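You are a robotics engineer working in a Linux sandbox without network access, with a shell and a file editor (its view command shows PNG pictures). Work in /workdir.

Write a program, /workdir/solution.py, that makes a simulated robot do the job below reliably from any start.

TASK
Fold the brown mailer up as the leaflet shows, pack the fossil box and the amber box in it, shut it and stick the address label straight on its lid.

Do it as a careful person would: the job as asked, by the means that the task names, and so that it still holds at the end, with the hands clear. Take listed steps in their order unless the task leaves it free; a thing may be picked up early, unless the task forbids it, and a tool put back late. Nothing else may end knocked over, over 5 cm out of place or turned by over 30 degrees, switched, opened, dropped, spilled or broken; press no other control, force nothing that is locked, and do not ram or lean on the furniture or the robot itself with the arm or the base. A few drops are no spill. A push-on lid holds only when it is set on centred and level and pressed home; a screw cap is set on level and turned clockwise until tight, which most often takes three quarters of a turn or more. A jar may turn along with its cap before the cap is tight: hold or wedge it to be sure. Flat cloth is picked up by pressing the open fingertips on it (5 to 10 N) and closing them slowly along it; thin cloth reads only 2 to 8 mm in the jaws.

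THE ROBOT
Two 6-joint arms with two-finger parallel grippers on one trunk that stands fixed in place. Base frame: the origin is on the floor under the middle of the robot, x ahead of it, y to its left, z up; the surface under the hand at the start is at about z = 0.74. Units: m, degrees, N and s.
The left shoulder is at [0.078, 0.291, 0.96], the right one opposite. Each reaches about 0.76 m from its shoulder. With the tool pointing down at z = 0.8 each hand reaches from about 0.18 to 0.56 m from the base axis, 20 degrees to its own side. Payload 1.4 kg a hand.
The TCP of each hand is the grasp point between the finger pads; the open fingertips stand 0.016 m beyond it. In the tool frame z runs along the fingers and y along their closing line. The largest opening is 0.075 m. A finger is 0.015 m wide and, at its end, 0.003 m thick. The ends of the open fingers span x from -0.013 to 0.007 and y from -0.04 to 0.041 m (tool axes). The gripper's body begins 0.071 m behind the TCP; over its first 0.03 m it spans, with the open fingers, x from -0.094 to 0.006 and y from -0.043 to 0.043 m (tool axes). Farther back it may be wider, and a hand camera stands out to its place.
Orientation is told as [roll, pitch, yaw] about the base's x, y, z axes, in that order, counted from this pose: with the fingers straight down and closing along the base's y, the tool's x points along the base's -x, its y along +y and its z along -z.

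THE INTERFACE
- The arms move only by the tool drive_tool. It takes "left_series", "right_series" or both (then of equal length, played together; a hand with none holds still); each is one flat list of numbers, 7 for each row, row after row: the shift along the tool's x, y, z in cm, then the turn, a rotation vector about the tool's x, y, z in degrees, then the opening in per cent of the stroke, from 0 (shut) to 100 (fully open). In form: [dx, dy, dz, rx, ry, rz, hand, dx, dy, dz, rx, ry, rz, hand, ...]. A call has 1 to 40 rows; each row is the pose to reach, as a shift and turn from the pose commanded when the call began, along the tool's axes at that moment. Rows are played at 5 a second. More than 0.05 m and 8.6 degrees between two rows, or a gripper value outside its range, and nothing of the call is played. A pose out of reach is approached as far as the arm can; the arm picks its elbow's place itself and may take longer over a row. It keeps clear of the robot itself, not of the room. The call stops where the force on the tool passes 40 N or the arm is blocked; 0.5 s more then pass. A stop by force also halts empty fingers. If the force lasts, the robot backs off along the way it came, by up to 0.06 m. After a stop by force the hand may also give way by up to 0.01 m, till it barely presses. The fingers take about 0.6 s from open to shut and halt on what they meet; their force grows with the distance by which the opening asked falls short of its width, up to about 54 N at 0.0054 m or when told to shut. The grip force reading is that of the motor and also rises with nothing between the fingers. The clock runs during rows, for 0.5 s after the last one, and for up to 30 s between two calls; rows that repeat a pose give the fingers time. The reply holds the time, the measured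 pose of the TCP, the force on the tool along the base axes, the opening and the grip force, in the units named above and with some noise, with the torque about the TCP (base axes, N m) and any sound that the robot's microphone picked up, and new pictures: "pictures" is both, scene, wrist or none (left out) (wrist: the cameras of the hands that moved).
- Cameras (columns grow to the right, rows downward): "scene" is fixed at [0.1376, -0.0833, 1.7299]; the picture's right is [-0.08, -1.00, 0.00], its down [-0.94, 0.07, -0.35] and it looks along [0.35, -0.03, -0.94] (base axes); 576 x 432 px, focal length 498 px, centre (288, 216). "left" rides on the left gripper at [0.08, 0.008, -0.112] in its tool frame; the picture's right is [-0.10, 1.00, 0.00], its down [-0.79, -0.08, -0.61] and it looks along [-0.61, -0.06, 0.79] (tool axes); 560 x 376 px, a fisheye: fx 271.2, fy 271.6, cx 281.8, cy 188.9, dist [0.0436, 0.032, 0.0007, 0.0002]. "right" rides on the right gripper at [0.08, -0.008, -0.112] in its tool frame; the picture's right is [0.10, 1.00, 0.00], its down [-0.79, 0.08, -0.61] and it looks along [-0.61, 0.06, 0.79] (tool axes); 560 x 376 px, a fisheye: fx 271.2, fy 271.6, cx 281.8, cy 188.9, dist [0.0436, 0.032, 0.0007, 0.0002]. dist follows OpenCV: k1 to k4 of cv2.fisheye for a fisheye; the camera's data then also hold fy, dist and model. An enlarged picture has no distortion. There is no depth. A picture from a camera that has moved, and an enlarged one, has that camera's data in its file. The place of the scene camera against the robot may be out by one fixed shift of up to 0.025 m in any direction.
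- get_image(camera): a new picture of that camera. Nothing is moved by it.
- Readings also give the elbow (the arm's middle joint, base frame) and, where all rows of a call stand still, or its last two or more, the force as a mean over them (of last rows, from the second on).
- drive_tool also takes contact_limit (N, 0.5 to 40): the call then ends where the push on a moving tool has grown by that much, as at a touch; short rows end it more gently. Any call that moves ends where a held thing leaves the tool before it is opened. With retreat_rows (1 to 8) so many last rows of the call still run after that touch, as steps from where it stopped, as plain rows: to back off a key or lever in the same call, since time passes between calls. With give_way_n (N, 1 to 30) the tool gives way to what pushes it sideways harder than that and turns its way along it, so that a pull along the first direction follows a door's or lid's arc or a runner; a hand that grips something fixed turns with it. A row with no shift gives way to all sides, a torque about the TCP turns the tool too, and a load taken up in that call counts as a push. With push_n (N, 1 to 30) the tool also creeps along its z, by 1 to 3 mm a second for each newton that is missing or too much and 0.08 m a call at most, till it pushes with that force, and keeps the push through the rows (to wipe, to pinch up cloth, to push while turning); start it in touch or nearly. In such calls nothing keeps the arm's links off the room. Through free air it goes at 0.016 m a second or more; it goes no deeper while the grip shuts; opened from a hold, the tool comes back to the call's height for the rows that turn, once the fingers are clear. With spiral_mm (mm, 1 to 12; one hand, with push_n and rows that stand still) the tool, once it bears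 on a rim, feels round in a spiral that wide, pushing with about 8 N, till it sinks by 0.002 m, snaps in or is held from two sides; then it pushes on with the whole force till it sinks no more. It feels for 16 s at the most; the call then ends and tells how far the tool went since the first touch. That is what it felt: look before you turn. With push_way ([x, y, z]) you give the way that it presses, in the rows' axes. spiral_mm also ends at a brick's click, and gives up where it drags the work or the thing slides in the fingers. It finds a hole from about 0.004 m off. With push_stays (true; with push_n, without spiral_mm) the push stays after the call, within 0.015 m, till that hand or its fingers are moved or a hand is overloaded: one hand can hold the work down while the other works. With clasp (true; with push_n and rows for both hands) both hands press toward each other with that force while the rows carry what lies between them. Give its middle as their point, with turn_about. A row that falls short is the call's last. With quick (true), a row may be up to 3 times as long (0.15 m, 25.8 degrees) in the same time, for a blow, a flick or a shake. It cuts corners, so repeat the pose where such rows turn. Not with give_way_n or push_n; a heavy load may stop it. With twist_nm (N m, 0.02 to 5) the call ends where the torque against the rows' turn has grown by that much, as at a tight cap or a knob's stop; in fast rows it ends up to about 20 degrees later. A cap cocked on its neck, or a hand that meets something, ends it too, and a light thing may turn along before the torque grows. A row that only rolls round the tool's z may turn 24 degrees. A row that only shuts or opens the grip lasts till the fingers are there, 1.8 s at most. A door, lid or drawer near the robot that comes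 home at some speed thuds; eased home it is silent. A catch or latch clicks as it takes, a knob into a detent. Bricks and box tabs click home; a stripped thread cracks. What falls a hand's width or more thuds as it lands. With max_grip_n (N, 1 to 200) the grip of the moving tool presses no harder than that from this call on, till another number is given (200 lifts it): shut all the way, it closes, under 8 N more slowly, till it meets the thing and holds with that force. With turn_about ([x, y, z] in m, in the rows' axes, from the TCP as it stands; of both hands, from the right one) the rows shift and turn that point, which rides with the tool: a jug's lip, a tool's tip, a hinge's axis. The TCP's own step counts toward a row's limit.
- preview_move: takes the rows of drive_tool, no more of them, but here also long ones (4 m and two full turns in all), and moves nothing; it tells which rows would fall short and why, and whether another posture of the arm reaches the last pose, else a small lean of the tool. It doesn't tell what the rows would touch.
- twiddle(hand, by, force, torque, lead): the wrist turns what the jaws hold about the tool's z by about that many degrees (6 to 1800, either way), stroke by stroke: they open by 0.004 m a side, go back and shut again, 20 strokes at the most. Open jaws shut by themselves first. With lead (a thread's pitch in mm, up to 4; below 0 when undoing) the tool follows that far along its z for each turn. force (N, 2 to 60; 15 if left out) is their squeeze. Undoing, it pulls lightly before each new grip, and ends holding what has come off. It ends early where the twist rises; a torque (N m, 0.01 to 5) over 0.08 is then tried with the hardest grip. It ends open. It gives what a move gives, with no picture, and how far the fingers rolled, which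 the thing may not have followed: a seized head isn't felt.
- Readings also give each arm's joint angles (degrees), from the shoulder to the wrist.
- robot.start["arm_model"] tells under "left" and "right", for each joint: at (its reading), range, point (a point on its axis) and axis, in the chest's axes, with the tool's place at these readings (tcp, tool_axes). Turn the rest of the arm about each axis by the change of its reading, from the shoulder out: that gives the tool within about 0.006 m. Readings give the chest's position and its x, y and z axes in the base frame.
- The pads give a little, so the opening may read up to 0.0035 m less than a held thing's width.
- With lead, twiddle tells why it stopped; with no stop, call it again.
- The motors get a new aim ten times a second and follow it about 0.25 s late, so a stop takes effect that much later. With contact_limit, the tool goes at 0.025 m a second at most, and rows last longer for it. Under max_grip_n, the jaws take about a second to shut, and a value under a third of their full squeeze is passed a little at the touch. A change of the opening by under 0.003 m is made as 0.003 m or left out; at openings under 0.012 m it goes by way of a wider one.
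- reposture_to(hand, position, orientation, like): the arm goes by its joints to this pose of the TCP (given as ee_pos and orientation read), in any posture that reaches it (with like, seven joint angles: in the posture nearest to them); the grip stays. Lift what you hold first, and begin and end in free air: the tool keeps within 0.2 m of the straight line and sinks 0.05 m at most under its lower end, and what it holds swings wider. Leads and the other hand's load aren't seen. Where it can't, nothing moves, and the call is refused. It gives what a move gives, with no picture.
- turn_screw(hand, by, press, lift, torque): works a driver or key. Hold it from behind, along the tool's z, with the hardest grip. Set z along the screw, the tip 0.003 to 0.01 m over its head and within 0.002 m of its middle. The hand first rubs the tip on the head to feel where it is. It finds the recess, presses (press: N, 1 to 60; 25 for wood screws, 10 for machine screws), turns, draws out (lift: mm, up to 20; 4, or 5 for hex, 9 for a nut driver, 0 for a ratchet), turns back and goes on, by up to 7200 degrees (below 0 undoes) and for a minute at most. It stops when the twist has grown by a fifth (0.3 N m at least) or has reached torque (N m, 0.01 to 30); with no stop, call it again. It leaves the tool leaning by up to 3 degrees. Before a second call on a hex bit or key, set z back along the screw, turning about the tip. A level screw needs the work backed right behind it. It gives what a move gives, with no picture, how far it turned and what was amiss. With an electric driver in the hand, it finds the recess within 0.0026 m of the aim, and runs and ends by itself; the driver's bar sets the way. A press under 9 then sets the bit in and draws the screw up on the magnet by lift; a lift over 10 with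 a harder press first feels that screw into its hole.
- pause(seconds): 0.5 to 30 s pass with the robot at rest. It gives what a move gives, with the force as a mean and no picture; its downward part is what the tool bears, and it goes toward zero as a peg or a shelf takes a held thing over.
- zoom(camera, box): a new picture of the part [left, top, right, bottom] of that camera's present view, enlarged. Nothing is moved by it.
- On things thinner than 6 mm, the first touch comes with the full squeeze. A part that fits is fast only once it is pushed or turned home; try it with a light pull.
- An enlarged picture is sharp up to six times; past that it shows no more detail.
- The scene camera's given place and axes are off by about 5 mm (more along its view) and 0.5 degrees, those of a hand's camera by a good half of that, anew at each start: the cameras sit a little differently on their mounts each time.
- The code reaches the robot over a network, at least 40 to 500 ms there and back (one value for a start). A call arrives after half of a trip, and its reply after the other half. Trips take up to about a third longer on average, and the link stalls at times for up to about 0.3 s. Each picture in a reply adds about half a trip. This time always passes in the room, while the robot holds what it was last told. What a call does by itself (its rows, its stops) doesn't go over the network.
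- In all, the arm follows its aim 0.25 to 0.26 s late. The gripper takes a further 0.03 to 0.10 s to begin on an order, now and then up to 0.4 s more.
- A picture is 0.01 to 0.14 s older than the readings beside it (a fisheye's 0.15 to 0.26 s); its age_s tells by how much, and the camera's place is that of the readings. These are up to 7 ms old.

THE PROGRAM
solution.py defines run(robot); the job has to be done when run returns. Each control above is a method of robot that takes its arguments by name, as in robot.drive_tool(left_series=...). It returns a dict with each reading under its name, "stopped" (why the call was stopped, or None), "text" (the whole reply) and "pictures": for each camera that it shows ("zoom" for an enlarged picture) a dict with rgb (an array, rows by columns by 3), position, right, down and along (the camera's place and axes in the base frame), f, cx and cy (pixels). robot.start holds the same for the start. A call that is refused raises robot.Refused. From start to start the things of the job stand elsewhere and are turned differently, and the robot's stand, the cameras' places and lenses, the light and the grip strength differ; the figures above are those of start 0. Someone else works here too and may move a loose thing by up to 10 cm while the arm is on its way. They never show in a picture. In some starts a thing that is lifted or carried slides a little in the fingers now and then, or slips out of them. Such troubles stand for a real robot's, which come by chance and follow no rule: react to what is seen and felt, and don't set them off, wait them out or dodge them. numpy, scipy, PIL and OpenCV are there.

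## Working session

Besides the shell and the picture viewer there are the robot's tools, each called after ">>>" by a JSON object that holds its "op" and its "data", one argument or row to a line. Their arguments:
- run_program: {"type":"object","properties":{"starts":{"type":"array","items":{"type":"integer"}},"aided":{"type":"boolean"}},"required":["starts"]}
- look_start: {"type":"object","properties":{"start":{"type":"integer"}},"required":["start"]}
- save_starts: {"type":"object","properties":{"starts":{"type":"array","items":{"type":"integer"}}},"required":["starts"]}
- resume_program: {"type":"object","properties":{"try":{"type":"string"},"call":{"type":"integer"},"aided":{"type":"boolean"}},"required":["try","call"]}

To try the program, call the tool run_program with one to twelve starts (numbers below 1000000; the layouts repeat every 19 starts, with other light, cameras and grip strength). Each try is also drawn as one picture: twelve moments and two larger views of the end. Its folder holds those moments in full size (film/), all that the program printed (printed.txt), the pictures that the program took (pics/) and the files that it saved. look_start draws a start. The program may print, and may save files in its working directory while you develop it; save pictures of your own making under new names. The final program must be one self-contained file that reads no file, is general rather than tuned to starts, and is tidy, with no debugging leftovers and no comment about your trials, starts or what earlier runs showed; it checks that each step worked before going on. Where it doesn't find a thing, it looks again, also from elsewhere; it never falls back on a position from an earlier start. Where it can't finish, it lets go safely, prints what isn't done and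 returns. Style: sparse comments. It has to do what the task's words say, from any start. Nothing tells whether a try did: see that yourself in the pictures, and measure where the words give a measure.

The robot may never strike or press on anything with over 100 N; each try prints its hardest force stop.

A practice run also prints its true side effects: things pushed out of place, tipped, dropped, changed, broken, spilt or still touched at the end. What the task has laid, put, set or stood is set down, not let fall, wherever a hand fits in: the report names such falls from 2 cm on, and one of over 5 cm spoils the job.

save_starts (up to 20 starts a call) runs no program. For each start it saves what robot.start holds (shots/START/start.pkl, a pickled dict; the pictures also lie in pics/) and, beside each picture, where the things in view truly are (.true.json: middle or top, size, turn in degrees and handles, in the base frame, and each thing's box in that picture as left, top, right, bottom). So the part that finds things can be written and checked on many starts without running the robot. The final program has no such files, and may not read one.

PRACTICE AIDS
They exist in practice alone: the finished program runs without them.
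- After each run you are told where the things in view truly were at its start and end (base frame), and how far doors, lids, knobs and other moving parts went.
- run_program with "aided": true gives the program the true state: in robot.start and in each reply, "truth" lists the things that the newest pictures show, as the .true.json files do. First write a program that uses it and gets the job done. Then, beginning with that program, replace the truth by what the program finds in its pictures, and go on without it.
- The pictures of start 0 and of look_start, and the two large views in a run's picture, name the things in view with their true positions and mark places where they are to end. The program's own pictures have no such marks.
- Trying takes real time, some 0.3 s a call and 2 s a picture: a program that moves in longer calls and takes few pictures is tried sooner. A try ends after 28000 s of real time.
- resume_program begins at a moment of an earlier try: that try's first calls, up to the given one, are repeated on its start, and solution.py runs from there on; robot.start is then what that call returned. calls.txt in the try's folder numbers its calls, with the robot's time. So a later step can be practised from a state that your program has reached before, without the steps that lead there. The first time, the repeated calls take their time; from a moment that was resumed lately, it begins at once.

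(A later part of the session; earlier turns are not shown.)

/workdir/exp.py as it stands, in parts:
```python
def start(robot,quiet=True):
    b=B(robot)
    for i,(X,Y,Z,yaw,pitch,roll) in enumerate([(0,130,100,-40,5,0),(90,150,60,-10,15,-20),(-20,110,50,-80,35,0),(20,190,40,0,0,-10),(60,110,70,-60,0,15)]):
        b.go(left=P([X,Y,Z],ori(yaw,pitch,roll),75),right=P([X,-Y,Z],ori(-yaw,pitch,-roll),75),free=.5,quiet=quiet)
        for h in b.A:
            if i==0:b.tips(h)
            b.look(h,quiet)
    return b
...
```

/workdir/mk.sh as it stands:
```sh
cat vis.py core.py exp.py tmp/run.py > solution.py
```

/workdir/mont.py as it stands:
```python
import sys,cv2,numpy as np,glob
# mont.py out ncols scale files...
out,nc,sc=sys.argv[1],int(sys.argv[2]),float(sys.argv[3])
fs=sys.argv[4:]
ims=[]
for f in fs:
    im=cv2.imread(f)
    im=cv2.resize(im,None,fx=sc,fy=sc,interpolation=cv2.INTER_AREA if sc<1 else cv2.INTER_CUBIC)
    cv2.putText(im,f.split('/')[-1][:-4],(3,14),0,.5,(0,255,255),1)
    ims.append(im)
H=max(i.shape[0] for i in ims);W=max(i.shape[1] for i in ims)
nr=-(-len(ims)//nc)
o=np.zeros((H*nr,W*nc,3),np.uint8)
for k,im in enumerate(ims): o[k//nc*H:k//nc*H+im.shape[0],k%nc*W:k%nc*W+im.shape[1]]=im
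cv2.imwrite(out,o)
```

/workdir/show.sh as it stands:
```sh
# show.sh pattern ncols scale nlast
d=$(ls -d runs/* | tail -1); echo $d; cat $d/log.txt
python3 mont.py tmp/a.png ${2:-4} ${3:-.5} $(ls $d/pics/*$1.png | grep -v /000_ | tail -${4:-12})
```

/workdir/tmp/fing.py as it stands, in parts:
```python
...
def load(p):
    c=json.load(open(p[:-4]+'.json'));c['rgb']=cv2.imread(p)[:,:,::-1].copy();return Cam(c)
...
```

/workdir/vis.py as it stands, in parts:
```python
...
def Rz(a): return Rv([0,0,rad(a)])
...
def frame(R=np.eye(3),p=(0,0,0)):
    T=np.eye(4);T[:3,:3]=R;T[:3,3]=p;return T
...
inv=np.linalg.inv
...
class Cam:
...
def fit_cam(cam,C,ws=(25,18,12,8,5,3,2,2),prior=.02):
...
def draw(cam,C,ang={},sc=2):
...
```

```bash
cd /workdir && cat vis.py
```

```text
import numpy as np, cv2
from scipy.spatial.transform import Rotation as Rot
rad=np.radians
def Rv(v): return Rot.from_rotvec(v).as_matrix()
def rv(R): return Rot.from_matrix(R).as_rotvec()
def Rz(a): return Rv([0,0,rad(a)])
def unit(v): return v/np.linalg.norm(v,axis=-1,keepdims=True)
def frame(R=np.eye(3),p=(0,0,0)):
    T=np.eye(4);T[:3,:3]=R;T[:3,3]=p;return T
def app(T,P): return np.asarray(P,float)@T[:3,:3].T+T[:3,3]
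inv=np.linalg.inv
CARD=2.8
def _panels():
    def sym(h): return h+[(x,-y) for x,y in h[::-1]]
    notch=[(-112.6+10*np.sin(a),10*np.cos(a)) for a in rad([0,30,60,85])]
    ear=[(56,82.4),(56.4,128.4),(60,132.2),(94.8,132.2),(108.5,107),(110.2,82.4)]
    wing=[(115.5,74.7),(116.5,82),(120,90),(126,98),(135,106.5),(146,114.5),(158.8,122.2),(192.4,122.2),(208.5,74.7)]
    P={'base':(None,0,0,sym([(-54,85.6),(54,85.6)])),
       'front':('base',0,-54,sym([(-54,82.4),(-112.6,82.4)]+notch)),
       'back':('base',0,54,sym([(54,82.4),(112.9,82.4)])),
       'lid':('back',0,112.9,sym([(112.9,74.7),(216,74.7)])),
       'tuck':('lid',0,216,sym([(216,69.3),(250,69.3),(258,66.5),(265,60),(268.4,50)]))}
    for s,k in((1,'L'),(-1,'R')):
        m=lambda pts,sx=1:[(sx*x,s*y) for x,y in pts]
        tab=lambda c:[(c+9.5,207.2),(c+8,209.8),(c-8,209.8),(c-9.5,207.2)]
        P['earF'+k]=('front',1,s*82.4,m(ear,-1));P['earB'+k]=('back',1,s*82.4,m(ear))
        P['wing'+k]=('lid',1,s*74.7,m(wing))
        P['outer'+k]=('base',1,s*85.6,m([(-54,85.6),(-55,90),(-55,144.7),(55,144.7),(55,90),(54,85.6)]))
        P['top'+k]=('outer'+k,1,s*144.7,m([(-51,144.7),(51,144.7),(51,151.5),(-51,151.5)]))
        P['inner'+k]=('top'+k,1,s*151.5,m([(-51,151.5),(51,151.5),(48,207.2)]+tab(28)+tab(-28)+[(-48,207.2)]))
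    return P
PANELS=_panels(); NAMES=list(PANELS)
SLOTS=[[(x+a*11.1,y+b*2.15) for a,b in((-1,-1),(1,-1),(1,1),(-1,1))] for x in(-28.2,28.2) for y in(-78.7,78.7)]
MAP=np.full((1700,1800),-1,np.int16)
def _cell(P): return (np.asarray(P)[...,:2]+[130,225])*4
for i,n in enumerate(NAMES): cv2.fillPoly(MAP,[np.round((_cell(PANELS[n][3])[:,::-1]-.5)*16).astype('i4')],i,shift=4)
for sl in SLOTS: cv2.fillPoly(MAP,[np.round((_cell(sl)[:,::-1]-.5)*16).astype('i4')],-1,shift=4)
def panel_at(P):
    c=np.clip(np.nan_to_num(_cell(P)),0,[1699,1799]).astype(int); return MAP[c[...,0],c[...,1]]
def fold(ang):
    T={}
    for n,(par,ax,at,_) in PANELS.items():
        if par is None: T[n]=np.eye(4);continue
        a=rad(ang.get(n,0))*np.sign(at); c,s=np.cos(a),np.sin(a)
        R=np.eye(3);R[ax,ax]=R[2,2]=c;R[2,ax]=s;R[ax,2]=-s
        p=np.array([0,0,CARD/2]);p[ax]=at
        T[n]=T[par]@frame(R,p-R@p)
    return T
def _edges(step=5):
    E=[]
    for i,poly in [(i,PANELS[n][3]) for i,n in enumerate(NAMES)]+[(0,s) for s in SLOTS]:
        poly=np.array(poly,float)
        for a,b in zip(poly,np.roll(poly,-1,0)):
            L=np.linalg.norm(b-a);k=int(round(L/step))
            for t in(np.arange(k)+.5)/max(k,1):
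                p=a+(b-a)*t;d=(b-a)/L;n=np.array([d[1],-d[0]])
                if panel_at(p+n*.8)==i:n=-n
                E.append([i,*p,*n,panel_at(p+n*.8),panel_at(p+n*3.2)])
    return np.array(E)
EDGES=_edges()
def cast(T,eye,dirs,skip=None):
    best=np.full(dirs.shape[:-1],np.inf);who=np.full(best.shape,-1)
    for i,n in enumerate(NAMES):
        Ti=inv(T[n]);o=app(Ti,eye);d=dirs@Ti[:3,:3].T
        t=(CARD/2-o[2])/np.where(abs(d[...,2])<1e-9,1e-9,d[...,2])
        ok=(t>0)&(t<best)&(panel_at(o+t[...,None]*d)==i)
        if skip is not None: ok&=skip!=i
        best=np.where(ok,t,best);who[ok]=i
    return best,who
class Cam:
    def __init__(s,c):
        U,_,V=np.linalg.svd(np.c_[c['right'],c['down'],c['along']])
        s.T=frame(U@V,np.array(c['position'])*1000);s.rgb=c['rgb']
        s.f=np.array([c['f'],c.get('fy',c['f'])]);s.c=np.array([c['cx'],c['cy']])-.5
        s.k=c.get('dist') if c.get('model')=='fisheye' else None
        L=np.log(cv2.GaussianBlur(s.rgb.astype('f4'),(0,0),.7)+4)
        s.feat=np.dstack([L[...,0]-L[...,2],L.mean(2),L[...,0]-L[...,1]])
    def px(s,P):
        xy=P[...,:2];z=P[...,2:]
        if s.k is None: return s.c+s.f*xy/np.maximum(z,1e-3)
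        r=np.linalg.norm(xy,axis=-1,keepdims=True)+1e-9;t=np.arctan2(r,z);u=t*t;k=s.k
        return s.c+s.f*xy/r*t*(1+u*(k[0]+u*(k[1]+u*(k[2]+u*k[3]))))
    def ray(s,uv):
        m=(np.asarray(uv,float)-s.c)/s.f
        if s.k is None: return unit(np.concatenate([m,np.ones_like(m[...,:1])],-1))
        r=np.linalg.norm(m,axis=-1,keepdims=True)+1e-9;t=r.copy();k=s.k
        for _ in range(8):u=t*t;t=r/(1+u*(k[0]+u*(k[1]+u*(k[2]+u*k[3]))))
        return np.concatenate([m/r*np.sin(t),np.cos(t)],-1)
    def sample(s,uv,img=None):
        uv=np.clip(uv,-1e4,1e4).astype('f4')
        return cv2.remap(s.feat if img is None else img,uv[...,0],uv[...,1],cv2.INTER_LINEAR,borderMode=cv2.BORDER_REPLICATE)
    def inside(s,uv,m=2):
        h,w=s.rgb.shape[:2];return (uv[...,0]>m)&(uv[...,0]<w-1-m)&(uv[...,1]>m)&(uv[...,1]<h-1-m)
def flat_edges(eye):
    E=EDGES[(EDGES[:,5]<0)&(EDGES[:,6]<0)]
    n=np.c_[E[:,3:5],0*E[:,0]];P=np.c_[E[:,1:3],0*E[:,0]]
    P[:,2]=np.where(((eye-P)*n).sum(1)>0,0,CARD)
    return P,n,E
def flat_match(cam,C,w):
    P,n,E=flat_edges(inv(C)[:3,3]);t=np.c_[n[:,1],-n[:,0],n[:,2]]
    Pc=app(C,P);uv=cam.px(Pc);d=unit(cam.px(app(C,P+t*.5))-uv);N=np.c_[d[:,1],-d[:,0]]
    N*=np.sign(((cam.px(app(C,P+n*.5))-uv)*N).sum(1))[:,None]
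    ok=cam.inside(uv,4)&(Pc[:,2]>20)&(unit(inv(C)[:3,3]-P)[:,2]>.3)
    P,uv,d,N=P[ok],uv[ok],d[ok],N[ok]
    if len(P)<10: return None
    s=np.arange(-w-3,w+3.1,.5)
    prof=np.mean([cam.sample(uv[:,None]+N[:,None]*s[:,None]+d[:,None]*a) for a in(-2,-1,0,1,2)],0)
    ch=prof[...,0];card=np.median(ch[:,0])
    g=(ch[:,4:]-ch[:,:-4])[:,4:-4];lo=ch[:,:-12]
    g=g*(abs(lo-card)<.12)
    k=(g*np.exp(-.5*(s[6:-6]/w)**2)).argmax(1);i=np.arange(len(k));kk=np.clip(k,1,g.shape[1]-2)
    a,b,c=g[i,kk-1],g[i,kk],g[i,kk+1];off=s[6:-6][kk]+.5*np.clip(.5*(a-c)/np.minimum(a-2*b+c,-1e-6),-1,1)
    ok=(b>.025)&(k==kk)
    return P[ok],(uv+N*off[:,None])[ok],N[ok],len(P)
def twist(x): return frame(Rv(x[3:]/200),x[:3])
def fit_cam(cam,C,ws=(25,18,12,8,5,3,2,2),prior=.02):
    for w in ws:
        m=flat_match(cam,C,w)
        if m is None or len(m[0])<12: return None
        P,uv,N,n=m
        for it in range(4):
            Pc=app(C,P);res=lambda x:((cam.px(app(twist(x),Pc))-uv)*N).sum(1)
            r=res(np.zeros(6));J=np.array([(res(e*.01)-r)/.01 for e in np.eye(6)]).T
            W=1/(1+(r/max(.4,w/5))**2)**2
            H=J.T@(J*W[:,None]);C=twist(-np.linalg.solve(H+np.eye(6)*prior*w,J.T@(W*r)))@C
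    return C,(abs(r)<.8).sum(),n,H,(P,uv,N,r)
def draw(cam,C,ang={},sc=2):
    im=cv2.resize(cam.rgb[:,:,::-1],None,fx=sc,fy=sc,interpolation=cv2.INTER_CUBIC)
    T=fold(ang);eye=inv(C)[:3,3]
    for i,n in enumerate(NAMES):
        E=EDGES[EDGES[:,0]==i];z=CARD if app(inv(T[n]),eye)[2]>CARD/2 else 0
        P=app(T[n],np.c_[E[:,1:3],E[:,0]*0+z]);t,_=cast(T,eye,P-eye,np.full(len(P),i))
        for u in cam.px(app(C,P[t>1-3/np.linalg.norm(P-eye,axis=1)])):
            if abs(u).max()<5000: cv2.circle(im,tuple(np.round((u+.5)*sc-.5).astype(int)),1,(255,255,0),-1)
    return im
def densify(P,step):
    P=np.asarray(P,float);d=np.r_[0,np.cumsum(np.linalg.norm(np.diff(P,axis=0),axis=1))]
    return np.array([np.interp(np.arange(0,d[-1],step),d,c) for c in P.T]).T
FINGER_OUTLINE=densify([(-22.5,0,-1),(-17.2,0,5.6),(-13.6,0,9.8),(-9,0,14.4),(-6,0,16.2),(2.5,0,16.4),(4,1.2,16),(4,2.1,15.5),(4,5.7,-4)],1)
def camera_place(cam,mount,width):
    rows,rhs=[],[]
    for side in(-1,1):
        at=lambda P:cam.px(app(inv(mount),(np.array(P)+[0,width/2,0])*[1,side,1]))
        uv=at(FINGER_OUTLINE);t=unit(np.gradient(uv,axis=0));n=np.c_[t[:,1],-t[:,0]]*side;shift=np.zeros(2)
        for reach,step in((50,2),(3,.25)):
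            g=np.arange(-reach,reach+.1,step);S=shift+np.stack(np.meshgrid(g,g),-1).reshape(-1,1,2)
            d=cam.sample(uv+S+n*step/2+n)[...,0]-cam.sample(uv+S-n*step/2-n)[...,0]
            score=np.tanh(d/.3).mean(1);shift=S[score.argmax(),0]
        d=mount[:3,:3]@cam.ray(at([4,1.2,16])+shift);A=np.eye(3)-np.outer(d,d)
        rows.append(A);rhs.append(A@[4,side*(width/2+1.2),16])
    A,y=np.vstack(rows),np.concatenate(rhs);o=np.linalg.lstsq(A,y,rcond=None)[0]
    return o,np.abs(A@o-y).max(),score.max()
```

```bash
cd /workdir && cat core.py exp.py tmp/run.py
```

```text
import pickle
np.set_printoptions(precision=1,suppress=True,linewidth=200)
norm=np.linalg.norm
UP=np.array([0,0,1.])
R0=np.diag([-1.,1,-1])
def Rx(a): return Rv([rad(a),0,0])
def Ry(a): return Rv([0,rad(a),0])
def ori(yaw,pitch=0,roll=0): return Rz(yaw)@Rx(roll)@Ry(-pitch)@R0
JI=[0,1,3,4,5,6]
STIFF=np.array([80,80,80,10,10,10.])
FLEX=rad([.06,.05,.07,.5,.3,.2]);PLAY=rad([-.19,-.05,-.05,0,-.1,-.1]);QMID=np.array([0,.7,1.5,.7,1.57,0])
class Kin:
    def __init__(s,m):
        chest=np.array([0,0,960.])
        s.at=rad(m['at'])[JI]; s.lim=rad(m['range'])[JI]
        s.pt=np.array(m['point'])[JI]*1000+chest; s.ax=unit(np.array(m['axis'])[JI])
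        U,_,V=np.linalg.svd(np.array(m['tool_axes']).T); s.T=frame(U@V,np.array(m['tcp'])*1000+chest)
    def fk(s,q):
        R=np.eye(3);t=np.zeros(3);P=[];A=[]
        for pt,ax,Ri in zip(s.pt,s.ax,Rv(s.ax*(q-s.at)[:,None])):
            P.append(R@pt+t);A.append(R@ax);t=t+R@(pt-Ri@pt);R=R@Ri
        return frame(R,t)@s.T,np.array(P),np.array(A)
    def ik(s,T,q):
        q=q.copy()
        for it in range(60):
            T0,P,A=s.fk(q);J=np.vstack([np.cross(A,T0[:3,3]-P).T,A.T*200])
            e=np.r_[T[:3,3]-T0[:3,3],rv(T[:3,:3]@T0[:3,:3].T)*200]
            if np.abs(e).max()<.01:break
            d=np.linalg.solve(J.T@J+10*np.eye(6),J.T@e); q+=d*min(1,.4/np.abs(d).max());q[2]=max(q[2],.3)
        return q,norm(e)<.5 and np.minimum(q-s.lim[:,0],s.lim[:,1]-q).min()>.02 and q[2]>rad(32)
    def loads(s,q,p,F):
        T,P,A=s.fk(q);g=np.zeros(6)
        for m,c,k in((1.2,(P[1]+P[2])/2,2),(1,(P[2]+P[3])/2,3),(.45,P[3]*.3+P[4]*.7,4),(.4,P[5],5),(.7,app(T,[-40,0,-90]),6)):
            g[:k]-=np.cross(A[:k],c-P[:k])[:,2]*m*.0098
        return g,np.cross(A,p-P)@F/1000
def tipoff(g,side): return np.array([-2,side*g/2,16.])
class P:
    def __init__(s,p,R,g=0,side=0,F=(0,0,0)): s.p=np.array(p,float);s.R=R;s.g=g;s.side=side;s.F=np.array(F,float)
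    def T(s): return frame(s.R,s.p-s.R@tipoff(s.g,s.side))
    def moved(s,M): return P(app(M,s.p),M[:3,:3]@s.R,s.g,s.side,M[:3,:3]@s.F)
    def on(s,side): return P(app(s.T(),tipoff(s.g,side)),s.R,s.g,side,s.F)
    def to(s,o,t): return P(s.p+(o.p-s.p)*t,s.R@Rv(rv(s.R.T@o.R)*t),s.g+(o.g-s.g)*t,o.side,s.F+(o.F-s.F)*t)
    def but(s,d=0,**k): return P(**{**vars(s),'p':s.p+d,**k})
ARM_SIGMA=np.r_[rad([1.8]*6),rad([.8]*6),FLEX*.7,rad([.2,.15,.15,.25,.2,.2]),[.7]*3,[1.]*3]
class Arm:
    def __init__(s,h,r,x):
        s.h=h;s.K=Kin(r['arm_model'][h]);s.x=x;s.dir=np.zeros(6);s.goal=P([0,0,0],R0);s.read(r)
        s.cmd=s.Tr;s.qt=s.q;s.q_look=s.q;s.here();s.lag=np.tile(rad([.28,.85,.65,.55,.45,.45]),(2,1))
        s.mount=inv(s.Tr)@Cam(r['pictures'][h]).T;s.mount[:3,3]=[80,8 if h=='left' else -8,-112]
    def read(s,r):
        h=s.h;s.Tr=frame(Rot.from_euler('xyz',r[h+'_orientation'],degrees=True).as_matrix()@R0,np.array(r[h+'_ee_pos'])*1000)
        s.w=r[h+'_gripper_width']*1000;s.q=s.K.ik(s.Tr,rad(r[h+'_joint angles'])[JI])[0];s.F=np.array(r[h+'_force'])
    def slip(s,q):
        g,t=s.K.loads(q,s.goal.p,s.goal.F);B=np.hstack([np.diag(v) for v in(np.ones(6),q-QMID,g-t,np.ones(6))])
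        return B@s.x[:24]+FLEX*(g-t)+PLAY*s.dir,B,t
    def pose(s): return s.K.fk(s.q+s.slip(s.q)[0])
    def here(s):
        T=s.pose()[0];w=s.goal;g=w.g if w.p.any() else min(s.w,75);s.qt=s.q+s.slip(s.q)[0]
        s.goal=P(app(T,tipoff(g,w.side)),T[:3,:3],g,w.side,w.F)
    def camera(s):
        T,Pt,A=s.pose();tip=frame(p=[0,0,16]);C=T@tip@twist(s.x[24:])@inv(tip)@s.mount;R=T[:3,:3]
        return C,np.c_[screws(A,Pt,C)@s.slip(s.q)[1],shifts(R.T,C),screws(R.T,app(T,[0,0,16]),C)/200]
    def aim(s,w):
        q,ok=s.K.ik(w.T(),s.qt);s.dir=np.clip(s.dir+(q-s.qt)/rad(.1),-1,1);s.qt=q;s.goal=w
        d,_,t=s.slip(q-s.slip(q)[0]);s.qd=q-d
        return s.K.fk(s.qd+s.dir*np.where(s.dir>0,*s.lag)+t/STIFF)[0],ok
def screws(A,Pt,C): return np.vstack([(np.cross(A,C[:3,3]-Pt)@C[:3,:3]).T,(A@C[:3,:3]).T*200])
def shifts(A,C): return np.vstack([(A@C[:3,:3]).T,np.zeros((3,len(A)))])
def fit_prior(cam,C0,S,ws):
    x=ws[0];W0=inv(S)
    for w in ws[1]:
        m=flat_match(cam,twist(x)@C0,w)
        if m is None or len(m[0])<12: return None
        Pt,uv,N,n=m;Pc=app(C0,Pt);res=lambda x:((cam.px(app(twist(x),Pc))-uv)*N).sum(1)
        for it in range(3):
            r=res(x);J=np.array([(res(x+e*.01)-r)/.01 for e in np.eye(6)]).T
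            sg=max(.4,w/5);W=1/(1+(r/sg)**2)**2/(3*sg)**2
            H=J.T@(J*W[:,None]);x=x-np.linalg.solve(H+W0,J.T@(W*r)+W0@x)
    return (abs(r)<.8).sum()-x@W0@x/2,x,H,n
class B:
    def __init__(s,robot):
        s.r=robot; s.last=robot.start; s.log=open('log.txt','w')
        s.x=np.zeros(69);s.P=np.diag(np.r_[1,1,rad(.5),[12]*3,[1.7]*3,ARM_SIGMA,ARM_SIGMA]**2)
        s.A={h:Arm(h,s.last,s.x[k:k+30]) for h,k in(('left',9),('right',39))}
        s.sc=Cam(s.last['pictures']['scene']); s.T={}; s.truth(s.last); s.locate()
    def locate(s): m=s.T['brown mailer']; s.x[:3]=m['centre'][0]*1000,m['centre'][1]*1000,rad(m['yaw']+90)
    @property
    def M(s): return frame(Rv(UP*s.x[2]),[*s.x[:2],740])
    def p(s,*a): print(*a,file=s.log,flush=True)
    def truth(s,r):
        t=r.get('truth',[]); t=t['things'] if isinstance(t,dict) else t
        s.now={x['name']:x for x in t}; s.T.update(s.now)
    def angles(s):
        m=s.now.get('brown mailer',{})
        s.p('   t',s.last['clock'],m.get('centre'),m.get('yaw'),m.get('tilt'),{k[13:]:x['now'] for k,x in s.now.items() if abs(x.get('now',0))>.5})
    def zoom(s,Pt=(0,0,30),w=200):
        u=s.sc.px(app(inv(s.sc.T)@s.M,Pt)); u=np.clip(u,[w/2,w*3/8],[576-w/2,432-w*3/8])
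        r=s.r.zoom(camera='scene',box=[float(u[0]-w/2),float(u[1]-w*3/8),float(u[0]+w/2),float(u[1]+w*3/8)]); s.truth(r); s.angles(); return r
    def pic(s,c):
        r=s.r.get_image(camera=c); s.truth(r); s.angles(); return r
    def tip(s,h): a=s.A[h]; return app(inv(s.M)@a.pose()[0],tipoff(a.w,a.goal.side))
    def tips(s,h):
        a=s.A[h];c=Cam(s.r.zoom(camera=h,box=[175,70,390,285])['pictures']['zoom'])
        a.mount[:3,3],e,sc=camera_place(c,a.mount,a.w);s.p('mount',h,a.mount[:3,3],round(e,2),sc)
    def look(s,h,quiet=False):
        a=s.A[h];k=9+30*(h=='right');r=s.r.get_image(camera=h);s.truth(r);c=Cam(r['pictures'][h]);old=s.tip(h)
        C,Ja=a.camera();J=np.zeros((6,69));J[:,k:k+30]=-Ja;J[:,:2]=shifts(np.eye(3)[:2],C);J[:,2:3]=screws(UP[None],s.M[:3,3],C)
        S=J@s.P@J.T+np.eye(6)*.1;C0=inv(C)@s.M;e,V=np.linalg.eigh(S);wide=e[-1]>25
        starts=[np.zeros(6)]+[V[:,i]*e[i]**.5*sg for i in(-1,-2,-3) for sg in(-1.3,1.3) if e[i]>25]
        F=[f for f in[fit_prior(c,C0,S,(x,(25,18,12,8,5,3,2,2) if wide else(10,6,4,3,2,2))) for x in starts] if f]
        if not F: s.p('look failed',h);return
        sc,x,H,n=max(F,key=lambda f:f[0]);G=s.P@J.T@inv(S);s.x+=G@x;s.P-=G@(S-inv(H+inv(S)))@G.T;a.here()
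        if not quiet:s.p('look',h,round(sc),n,'moved',s.tip(h)-old,'M',s.x[:2],np.degrees(s.x[2:3]))
    def go(s,step=30,hold=0,left=None,right=None,tag='',free=False,quiet=False,**kw):
        T={h:[w.moved(s.M) for w in(t if isinstance(t,list) else [t])] for h,t in(('left',left),('right',right)) if t is not None}
        rows={h:[] for h in T}; cur={h:s.A[h].goal for h in T};q0={h:s.A[h].qt for h in T};K=len(next(iter(T.values())))
        for k in range(K):
            n=1
            for h in T:
                w=T[h][k];c=cur[h]=cur[h].on(w.side)
                n=max(n,norm(w.p-c.p)/step,np.degrees(norm(rv(c.R.T@w.R)))/5.5,norm(w.F-c.F)/2.5,norm(w.T()[:3,3]-c.T()[:3,3])/32)
            n=int(np.ceil(n));ts=np.r_[1:n,[n-.35,n-.1] if k==K-1 and step>10 else [],n]/n
            for h in T: rows[h]+=[cur[h].to(T[h][k],t) for t in ts]; cur[h]=T[h][k]
        for h in T:
            rows[h]+=rows[h][-1:]*hold;A=s.A[h];k=27+30*(h=='right')
            d=np.exp(-norm(A.K.ik(rows[h][-1].T(),A.qt)[0]-A.qt)/.3)
            s.x[k:k+6]*=d;s.P[k:k+6]*=d;s.P[:,k:k+6]*=d;s.P[k:k+6,k:k+6]+=np.diag(ARM_SIGMA[18:24]**2)*(1-d*d)
        for i in range(0,len(rows[h]),40):
            a={}
            for h in T:
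                A=s.A[h];C=inv(A.cmd);L=a[h+'_series']=[]
                for w in rows[h][i:i+40]:
                    A.cmd,ok=A.aim(w);D=C@A.cmd
                    if not ok:raise RuntimeError(('IK',h,tag,w.moved(inv(s.M)).p,np.degrees(A.qt)))
                    L+=[float(x) for x in(*D[:3,3]/10,*np.degrees(rv(D[:3,:3])),np.clip(w.g/.75,0,100))]
            s.last=s.r.drive_tool(**a,**kw)
            for A in s.A.values():A.read(s.last)
            ex=[l for l in s.last['text'].split('\n') if not l.startswith(('left_','right_','clock','chest','left joints','right joints','truth','stops so far'))]
            if ex: s.p('   TEXT',str(ex)[:300])
            if s.last['stopped'] or 'out of reach' in s.last['text']: raise RuntimeError(str(ex))
        for h in T:
            A=s.A[h];Mi=inv(s.M);w=A.goal.moved(Mi)
            if free:
                for i,sg in enumerate((1,-1)):A.lag[i]+=np.where(A.dir==sg,(A.qd-A.q)*sg*free,0)
            if not quiet:s.p(tag,h[0],'t',s.last['clock'],'want',w.p,'err',s.tip(h)-w.p,'rot',np.degrees(Mi[:3,:3]@rv(A.pose()[0][:3,:3]@A.goal.R.T)),'F',Mi[:3,:3]@A.F,'w',round(A.w,1))
        if 'pictures' in kw: s.truth(s.last); s.angles()
        return s.last
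def start(robot,quiet=True):
    b=B(robot)
    for i,(X,Y,Z,yaw,pitch,roll) in enumerate([(0,130,100,-40,5,0),(90,150,60,-10,15,-20),(-20,110,50,-80,35,0),(20,190,40,0,0,-10),(60,110,70,-60,0,15)]):
        b.go(left=P([X,Y,Z],ori(yaw,pitch,roll),75),right=P([X,-Y,Z],ori(-yaw,pitch,-roll),75),free=.5,quiet=quiet)
        for h in b.A:
            if i==0:b.tips(h)
            b.look(h,quiet)
    return b
def hold(b,h,p,R,F=20):
    b.go(**{h:P([*p,40],R,0)},quiet=True);b.go(**{h:P([*p,3],R,0)},step=8,quiet=True);b.go(**{h:P([*p,3],R,0,F=[0,0,-F])})
class Flap:
    def __init__(s,b,h,O,d,L,R,side,g=25): s.b,s.h,s.O,s.d,s.L,s.R,s.side,s.g=b,h,np.array([*O,0.]),np.array([*d,0.]),L,R,side,g
    def at(s,r,a,N=0,T=0,R=None):
        u=s.d*np.cos(rad(a))+[0,0,np.sin(rad(a))];t=-s.d*np.sin(rad(a))+[0,0,np.cos(rad(a))]
        return P(s.O+u*r,s.R if R is None else R,s.g,s.side,F=-N*u+T*t)
    def go(s,w,**k): return s.b.go(**{s.h:w},**k)
    def catch(s,N=7,look=True):
        b=s.b;W=lambda r,z,F=(0,0,0):P(s.O+s.d*r+[0,0,z],s.R,s.g,s.side,F)
        s.go([W(s.L+4,60),W(s.L+4,25)],quiet=True);s.go(W(s.L+4,12),step=4,free=1)
        if look:b.look(s.h)
        s.go(W(s.L+4,0),step=3);s.go(W(s.L+4,0,[0,0,-3]));z=b.tip(s.h)[2]
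        for k in(.5,1):s.go(W(s.L,z,-s.d*N*k+[0,0,-3]),step=2)
        s.O=b.tip(s.h)-s.d*s.L
def run(robot):
    b=start(robot,False)
    hold(b,'right',(140,-55),ori(70,40))
    f=Flap(b,'left',(175,74.7),(0,1),47.5,ori(0,12,-15),1);f.catch(8)
    Z=lambda:b.zoom((120,60,30),160)
    f.go([f.at(47.5,a,8 if a<40 else 5,2) for a in(5,10,20,30,40,52)],step=4);Z()
    f.go([f.at(41,65,2,2),f.at(37,85,1,2)]+[f.at(37,a,0,3) for a in(100,120,140,160,170)],step=5);Z()
    robot.pause(seconds=3)
    f.go([f.at(37,a) for a in(160,140,120,100,80,60)]+[f.at(70,70),f.at(70,130)],step=8);Z()
    f.side=0;f.g=0;f.R=ori(0,20,0)
    f.go([f.at(70,130),f.at(37,125)]+[f.at(37,a,0,-2) for a in(100,80,60)],step=6);Z()
    f.go([f.at(37,a) for a in(80,100,120)],step=6);Z()
    f.go([f.at(37,a,0,-3) for a in(100,80,60,40,20,8)],step=6);Z();robot.pause(seconds=3)
    f.go([f.at(37,a) for a in(20,40,60,80,100,120)],step=6);Z()
```

```bash
cd /workdir && sed -i 's/,(60,110,70,-60,0,15)\]/]/' exp.py && bash mk.sh
```

```text
(no output)
```

>>> {"op": "run_program", "data": {
  "starts": [15],
  "aided": true
}}

```text
start 15: the program crashed; ended at 55 s after 31 calls; force stops 0; side effects: swap box lid is still touched; picture: runs/020_start15/film.png
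truly, at the start (base frame, m): brown mailer middle [0.359, -0.015, 0.741], turned -81.0 degrees; fossil box middle [0.484, 0.263, 0.753], turned -87.0 degrees; brown mailer inside top [0.363, -0.015, 0.743], turned -81.0 degrees; amber box middle [0.388, 0.258, 0.753], turned -87.0 degrees; address label middle [0.444, -0.408, 0.815], turned -64.0 degrees; brown mailer right front ear middle [0.295, -0.133, 0.741], turned to -0.0 degrees (shut 90.0, open 0.0); brown mailer left inner wall middle [0.33, 0.163, 0.741], turned to 0.0 degrees (shut 90.0, open 0.0); brown mailer right outer wall middle [0.378, -0.129, 0.741], turned to -0.0 degrees (shut 90.0, open 0.0); brown mailer left wall top middle [0.335, 0.131, 0.741], turned to 0.0 degrees (shut 90.0, open 0.0); brown mailer right wall top middle [0.383, -0.162, 0.741], turned to 0.0 degrees (shut 90.0, open 0.0); brown mailer left outer wall middle [0.341, 0.099, 0.741], turned to -0.0 degrees (shut 90.0, open 0.0); brown mailer front wall middle [0.277, -0.028, 0.741], turned to 0.0 degrees (shut 90.0, open 0.0); brown mailer right inner wall middle [0.388, -0.194, 0.741], turned to 0.0 degrees (shut 90.0, open 0.0); swap tray middle [0.436, 0.26, 0.746], turned -87.0 degrees; brown mailer left back ear middle [0.423, 0.103, 0.741], turned to 0.0 degrees (shut 90.0, open 0.0); brown mailer right back ear middle [0.457, -0.107, 0.741], turned to 0.0 degrees (shut 90.0, open 0.0)
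truly, at the end (base frame, m): brown mailer middle [0.36, -0.015, 0.742], turned -81.0 degrees; fossil box middle [0.484, 0.263, 0.753], turned -87.0 degrees; brown mailer inside top [0.364, -0.014, 0.743], turned -81.0 degrees; amber box middle [0.388, 0.258, 0.753], turned -87.0 degrees; address label middle [0.444, -0.408, 0.815], turned -64.0 degrees; brown mailer right lid wing middle [0.539, -0.083, 0.742], turned to 0.3 degrees (shut 90.0, open 0.0); brown mailer right back ear middle [0.458, -0.106, 0.742], turned to 0.1 degrees (shut 90.0, open 0.0); brown mailer lid middle [0.523, 0.012, 0.741], turned to 0.0 degrees (shut 90.0, open 0.0); brown mailer back wall middle [0.442, -0.001, 0.742], turned to -0.0 degrees (shut 90.0, open 0.0); brown mailer tuck flap middle [0.6, 0.025, 0.742], turned to 0.0 degrees (shut 90.0, open 0.0); brown mailer left lid wing middle [0.508, 0.107, 0.742], turned to 0.0 degrees (shut 90.0, open 0.0); brown mailer right outer wall middle [0.378, -0.129, 0.742], turned to 0.0 degrees (shut 90.0, open 0.0); brown mailer right wall top middle [0.384, -0.161, 0.742], turned to -0.0 degrees (shut 90.0, open 0.0); brown mailer left back ear middle [0.423, 0.103, 0.742], turned to 0.0 degrees (shut 90.0, open 0.0); brown mailer right inner wall middle [0.389, -0.193, 0.742], turned to -0.0 degrees (shut 90.0, open 0.0); brown mailer right front ear middle [0.296, -0.133, 0.742], turned to 0.0 degrees (shut 90.0, open 0.0)
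truly, parts that move: brown mailer right front ear turns from 90 (shut) to 0 (open) degrees: -0 at the start, -0 to -0 on the way, 0 at the end; brown mailer left inner wall turns from 90 (shut) to 0 (open) degrees: 0 at the start, 0 to 0 on the way, -0 at the end; brown mailer right outer wall turns from 90 (shut) to 0 (open) degrees: -0 at the start, -0 to -0 on the way, 0 at the end; brown mailer left wall top turns from 90 (shut) to 0 (open) degrees: 0 at the start, 0 to 0 on the way, -0 at the end; brown mailer right wall top turns from 90 (shut) to 0 (open) degrees: 0 at the start, 0 to 0 on the way, -0 at the end; brown mailer left outer wall turns from 90 (shut) to 0 (open) degrees: -0 at the start, -0 to -0 on the way, -0 at the end; brown mailer front wall turns from 90 (shut) to 0 (open) degrees: 0 at the start, 0 to 0 on the way, 0 at the end; brown mailer right inner wall turns from 90 (shut) to 0 (open) degrees: 0 at the start, 0 to 0 on the way, -0 at the end
Traceback (most recent call last):
  File "solution.py", line 333, in run
    f.go([f.at(70,130),f.at(37,125)]+[f.at(37,a,0,-2) for a in(100,80,60)],step=6);Z()
    ~~~~^^^^^^^^^^^^^^^^^^^^^^^^^^^^^^^^^^^^^^^^^^^^^^^^^^^^^^^^^^^^^^^^^^^^^^^^^^
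  File "solution.py", line 315, in go
    def go(s,w,**k): return s.b.go(**{s.h:w},**k)
                            ~~~~~~^^^^^^^^^^^^^^^
  File "solution.py", line 286, in go
    if not ok:raise RuntimeError(('IK',h,tag,w.moved(inv(s.M)).p,np.degrees(A.qt)))
              ^^^^^^^^^^^^^^^^^^^^^^^^^^^^^^^^^^^^^^^^^^^^^^^^^^^^^^^^^^^^^^^^^^^^^
RuntimeError: ('IK', 'left', '', array([170.6, -18. ,  69.9]), array([33.4, 70.7, 28.6, 64.7, 99.2, 41.1]))
```

```bash
cd /workdir && bash show.sh zoom 3 .7 6
```

```text
runs/020_start15
 l t 2.9 want [  0. 130. 100.] err [-1.9  2.  -2.5] rot [0.4 0.1 0.1] F [-0.1 -0.5  0.7] w 75.0
 r t 2.9 want [   0. -130.  100.] err [-0.8 -0.7 -2.1] rot [ 0.2  0.1 -0. ] F [0.5 0.5 0.8] w 75.0
mount left [  76.4    8.3 -110.2] 0.0 0.4684786
look left 122 364 moved [-0.8 -2.   2.1] M [359.1 -15. ] [8.9]
mount right [  74.    -7.7 -106.6] 0.29 0.43137485
look right 167 369 moved [-5.5 -7.9  0.4] M [359.  -15.1] [8.9]
 l t 7.2 want [ 90. 150.  60.] err [ 0.6  0.6 -2.3] rot [0.1 0.  0. ] F [0.  0.2 0.6] w 75.0
 r t 7.2 want [  90. -150.   60.] err [-0.5  1.4 -0.3] rot [-0.2  0.1  0.4] F [-1.6 -0.3 -0.4] w 75.0
look left 68 260 moved [0.9 0.3 1. ] M [359. -15.] [8.9]
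look right 100 256 moved [1.4 3.2 1.8] M [358.8 -15. ] [8.6]
 l t 11.5 want [-20. 110.  50.] err [0.6 1.  0.7] rot [-0.2  0.  -0. ] F [0.6 0.  0.6] w 75.0
 r t 11.5 want [ -20. -110.   50.] err [1.8 0.4 1.3] rot [-0.1 -0.  -0.2] F [ 1.1 -0.1 -0.3] w 75.0
look left 62 176 moved [-1.2  2.3 -1.5] M [358.7 -15. ] [8.7]
look right 57 176 moved [ 0.1 -0.6 -1.1] M [358.7 -15. ] [8.7]
 l t 16.2 want [ 20. 190.  40.] err [ 0.5  0.1 -0.3] rot [0.1 0.1 0.1] F [-0.  -0.7 -0.1] w 75.0
 r t 16.2 want [  20. -190.   40.] err [-0.2 -0.8 -0.4] rot [-0.3  0.3 -0.1] F [-1.9  0.4 -0.6] w 75.0
look left 101 270 moved [ 2.1 -0.5  1. ] M [358.7 -15. ] [8.7]
look right 80 262 moved [2.8 0.5 1. ] M [358.6 -15. ] [8.7]
 r t 24.8 want [140. -55.   3.] err [0.5 5.3 5.4] rot [ 1.4 -0.4  0.8] F [ 1.2  0.  21.3] w 0.0
 l t 29.1 want [175.  126.2  12. ] err [-0.4 -1.5  2.4] rot [ 0.  -0.1 -0. ] F [-0.2 -0.1  0.1] w 24.8
look left 16 135 moved [-0.6  0.5 -0.4] M [358.7 -15. ] [8.7]
 l t 31.0 want [175.  126.2   0. ] err [-1.4 -1.2  4.4] rot [-0.   0.4 -0.1] F [-2.3  0.8  2.3] w 24.8
 l t 32.4 want [175.  126.2   0. ] err [-0.9 -1.5  4.4] rot [-0.6  0.4  0. ] F [0.6 0.5 8.4] w 24.6
 l t 33.6 want [175.  122.2   4.4] err [ -5.8 -19.2   2.3] rot [-2.7  0.1 -1.3] F [-1.9  1.5  0.5] w 24.8
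 l t 34.7 want [175.  122.2   4.4] err [ -4.4 -44.7  11. ] rot [-7.4 -0.6 -3. ] F [-2.1  0.6 -0.3] w 24.8
 l t 40.6 want [170.6  59.3  52.9] err [ -4.7 -27.    0.4] rot [-4.4 -0.1 -1.6] F [-2.6  1.8  0.9] w 24.8
   t 40.6 [0.36, -0.015, 0.742] -81.0 0 {}
 l t 45.2 want [170.6  -6.4  21.9] err [ -6.8   0.6 -12.8] rot [ 1.   1.2 -0.4] F [-1.8  2.4  0.3] w 24.8
   t 45.2 [0.36, -0.015, 0.742] -81.0 0 {}
 l t 54.9 want [170.6 -15.   69.1] err [1.  9.9 1.8] rot [1.3 0.4 0.4] F [-3.2  5.4  1.8] w 24.6
   t 54.9 [0.36, -0.015, 0.742] -81.0 0 {}
```

View /workdir/tmp/a.png

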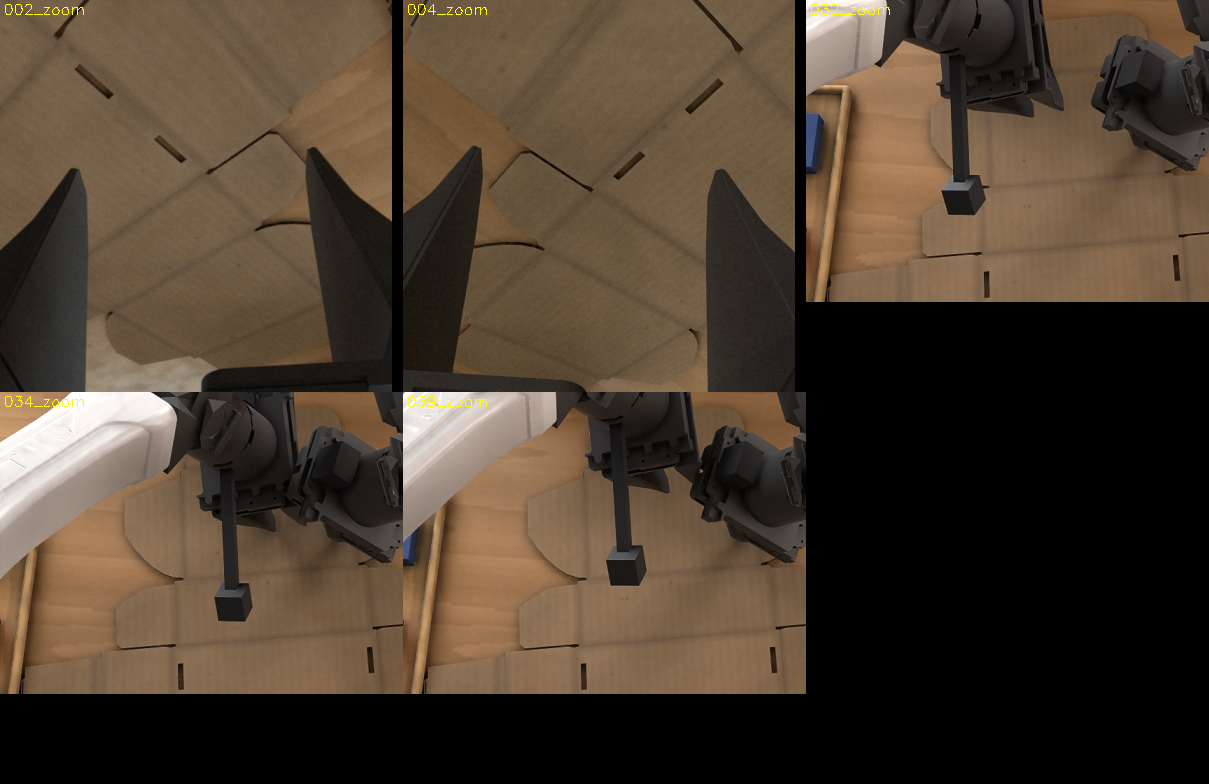

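```bash
cd /workdir && ls runs/020_start15/pics | head -60 | tr '\n' ' '; python3 -c "
import pickle,numpy as np
s=pickle.load(open('shots/15/start.pkl','rb'))
print(s['arm_model']['left']['range'],s['arm_model']['right']['range'])
print(np.round(s['arm_model']['left']['point'],3),s['arm_model']['left']['tcp'])
"; cat > tmp/ov.py <<'E'
import sys,json,glob
sys.path.insert(0,'/workdir')
from vis import *
f=sys.argv[1]
c=json.load(open(f.replace('.png','.json')));c['rgb']=cv2.imread(f)[:,:,::-1].copy()
cam=Cam(c);M=frame(Rz(9),[359,-15,740])
C,n,N,H,_=fit_cam(cam,inv(cam.T)@M);print(n,N,inv(C)[:3,3])
cv2.imwrite('tmp/a.png',draw(cam,C))
E
python3 tmp/ov.py $(ls runs/020_start15/pics/*left.png | tail -1)
```

```text
000_left.json 000_left.png 000_right.json 000_right.png 000_scene.json 000_scene.png 002_zoom.json 002_zoom.png 003_left.json 003_left.png 004_zoom.json 004_zoom.png 005_right.json 005_right.png 008_left.json 008_left.png 009_right.json 009_right.png 011_left.json 011_left.png 012_right.json 012_right.png 015_left.json 015_left.png 016_right.json 016_right.png 024_left.json 024_left.png 032_zoom.json 032_zoom.png 034_zoom.json 034_zoom.png 039_zoom.json 039_zoom.png [[-148.0, 173.0], [-88.0, 118.0], [0.0, 0.0], [2.0, 175.0], [-88.0, 88.0], [2.0, 178.0], [-118.0, 118.0]] [[-148.0, 173.0], [-88.0, 118.0], [0.0, 0.0], [2.0, 175.0], [-88.0, 88.0], [2.0, 178.0], [-118.0, 118.0]]
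[[ 0.06   0.3   -0.041]
 [ 0.079  0.294  0.   ]
 [ 0.079  0.294  0.   ]
 [ 0.147  0.272  0.254]
 [ 0.387  0.195  0.237]
 [ 0.425  0.183  0.163]
 [ 0.387  0.195  0.128]] [0.3437, 0.1949, -0.0035]
26 137 [ 69.81877039 138.58698873 131.82499282]
```

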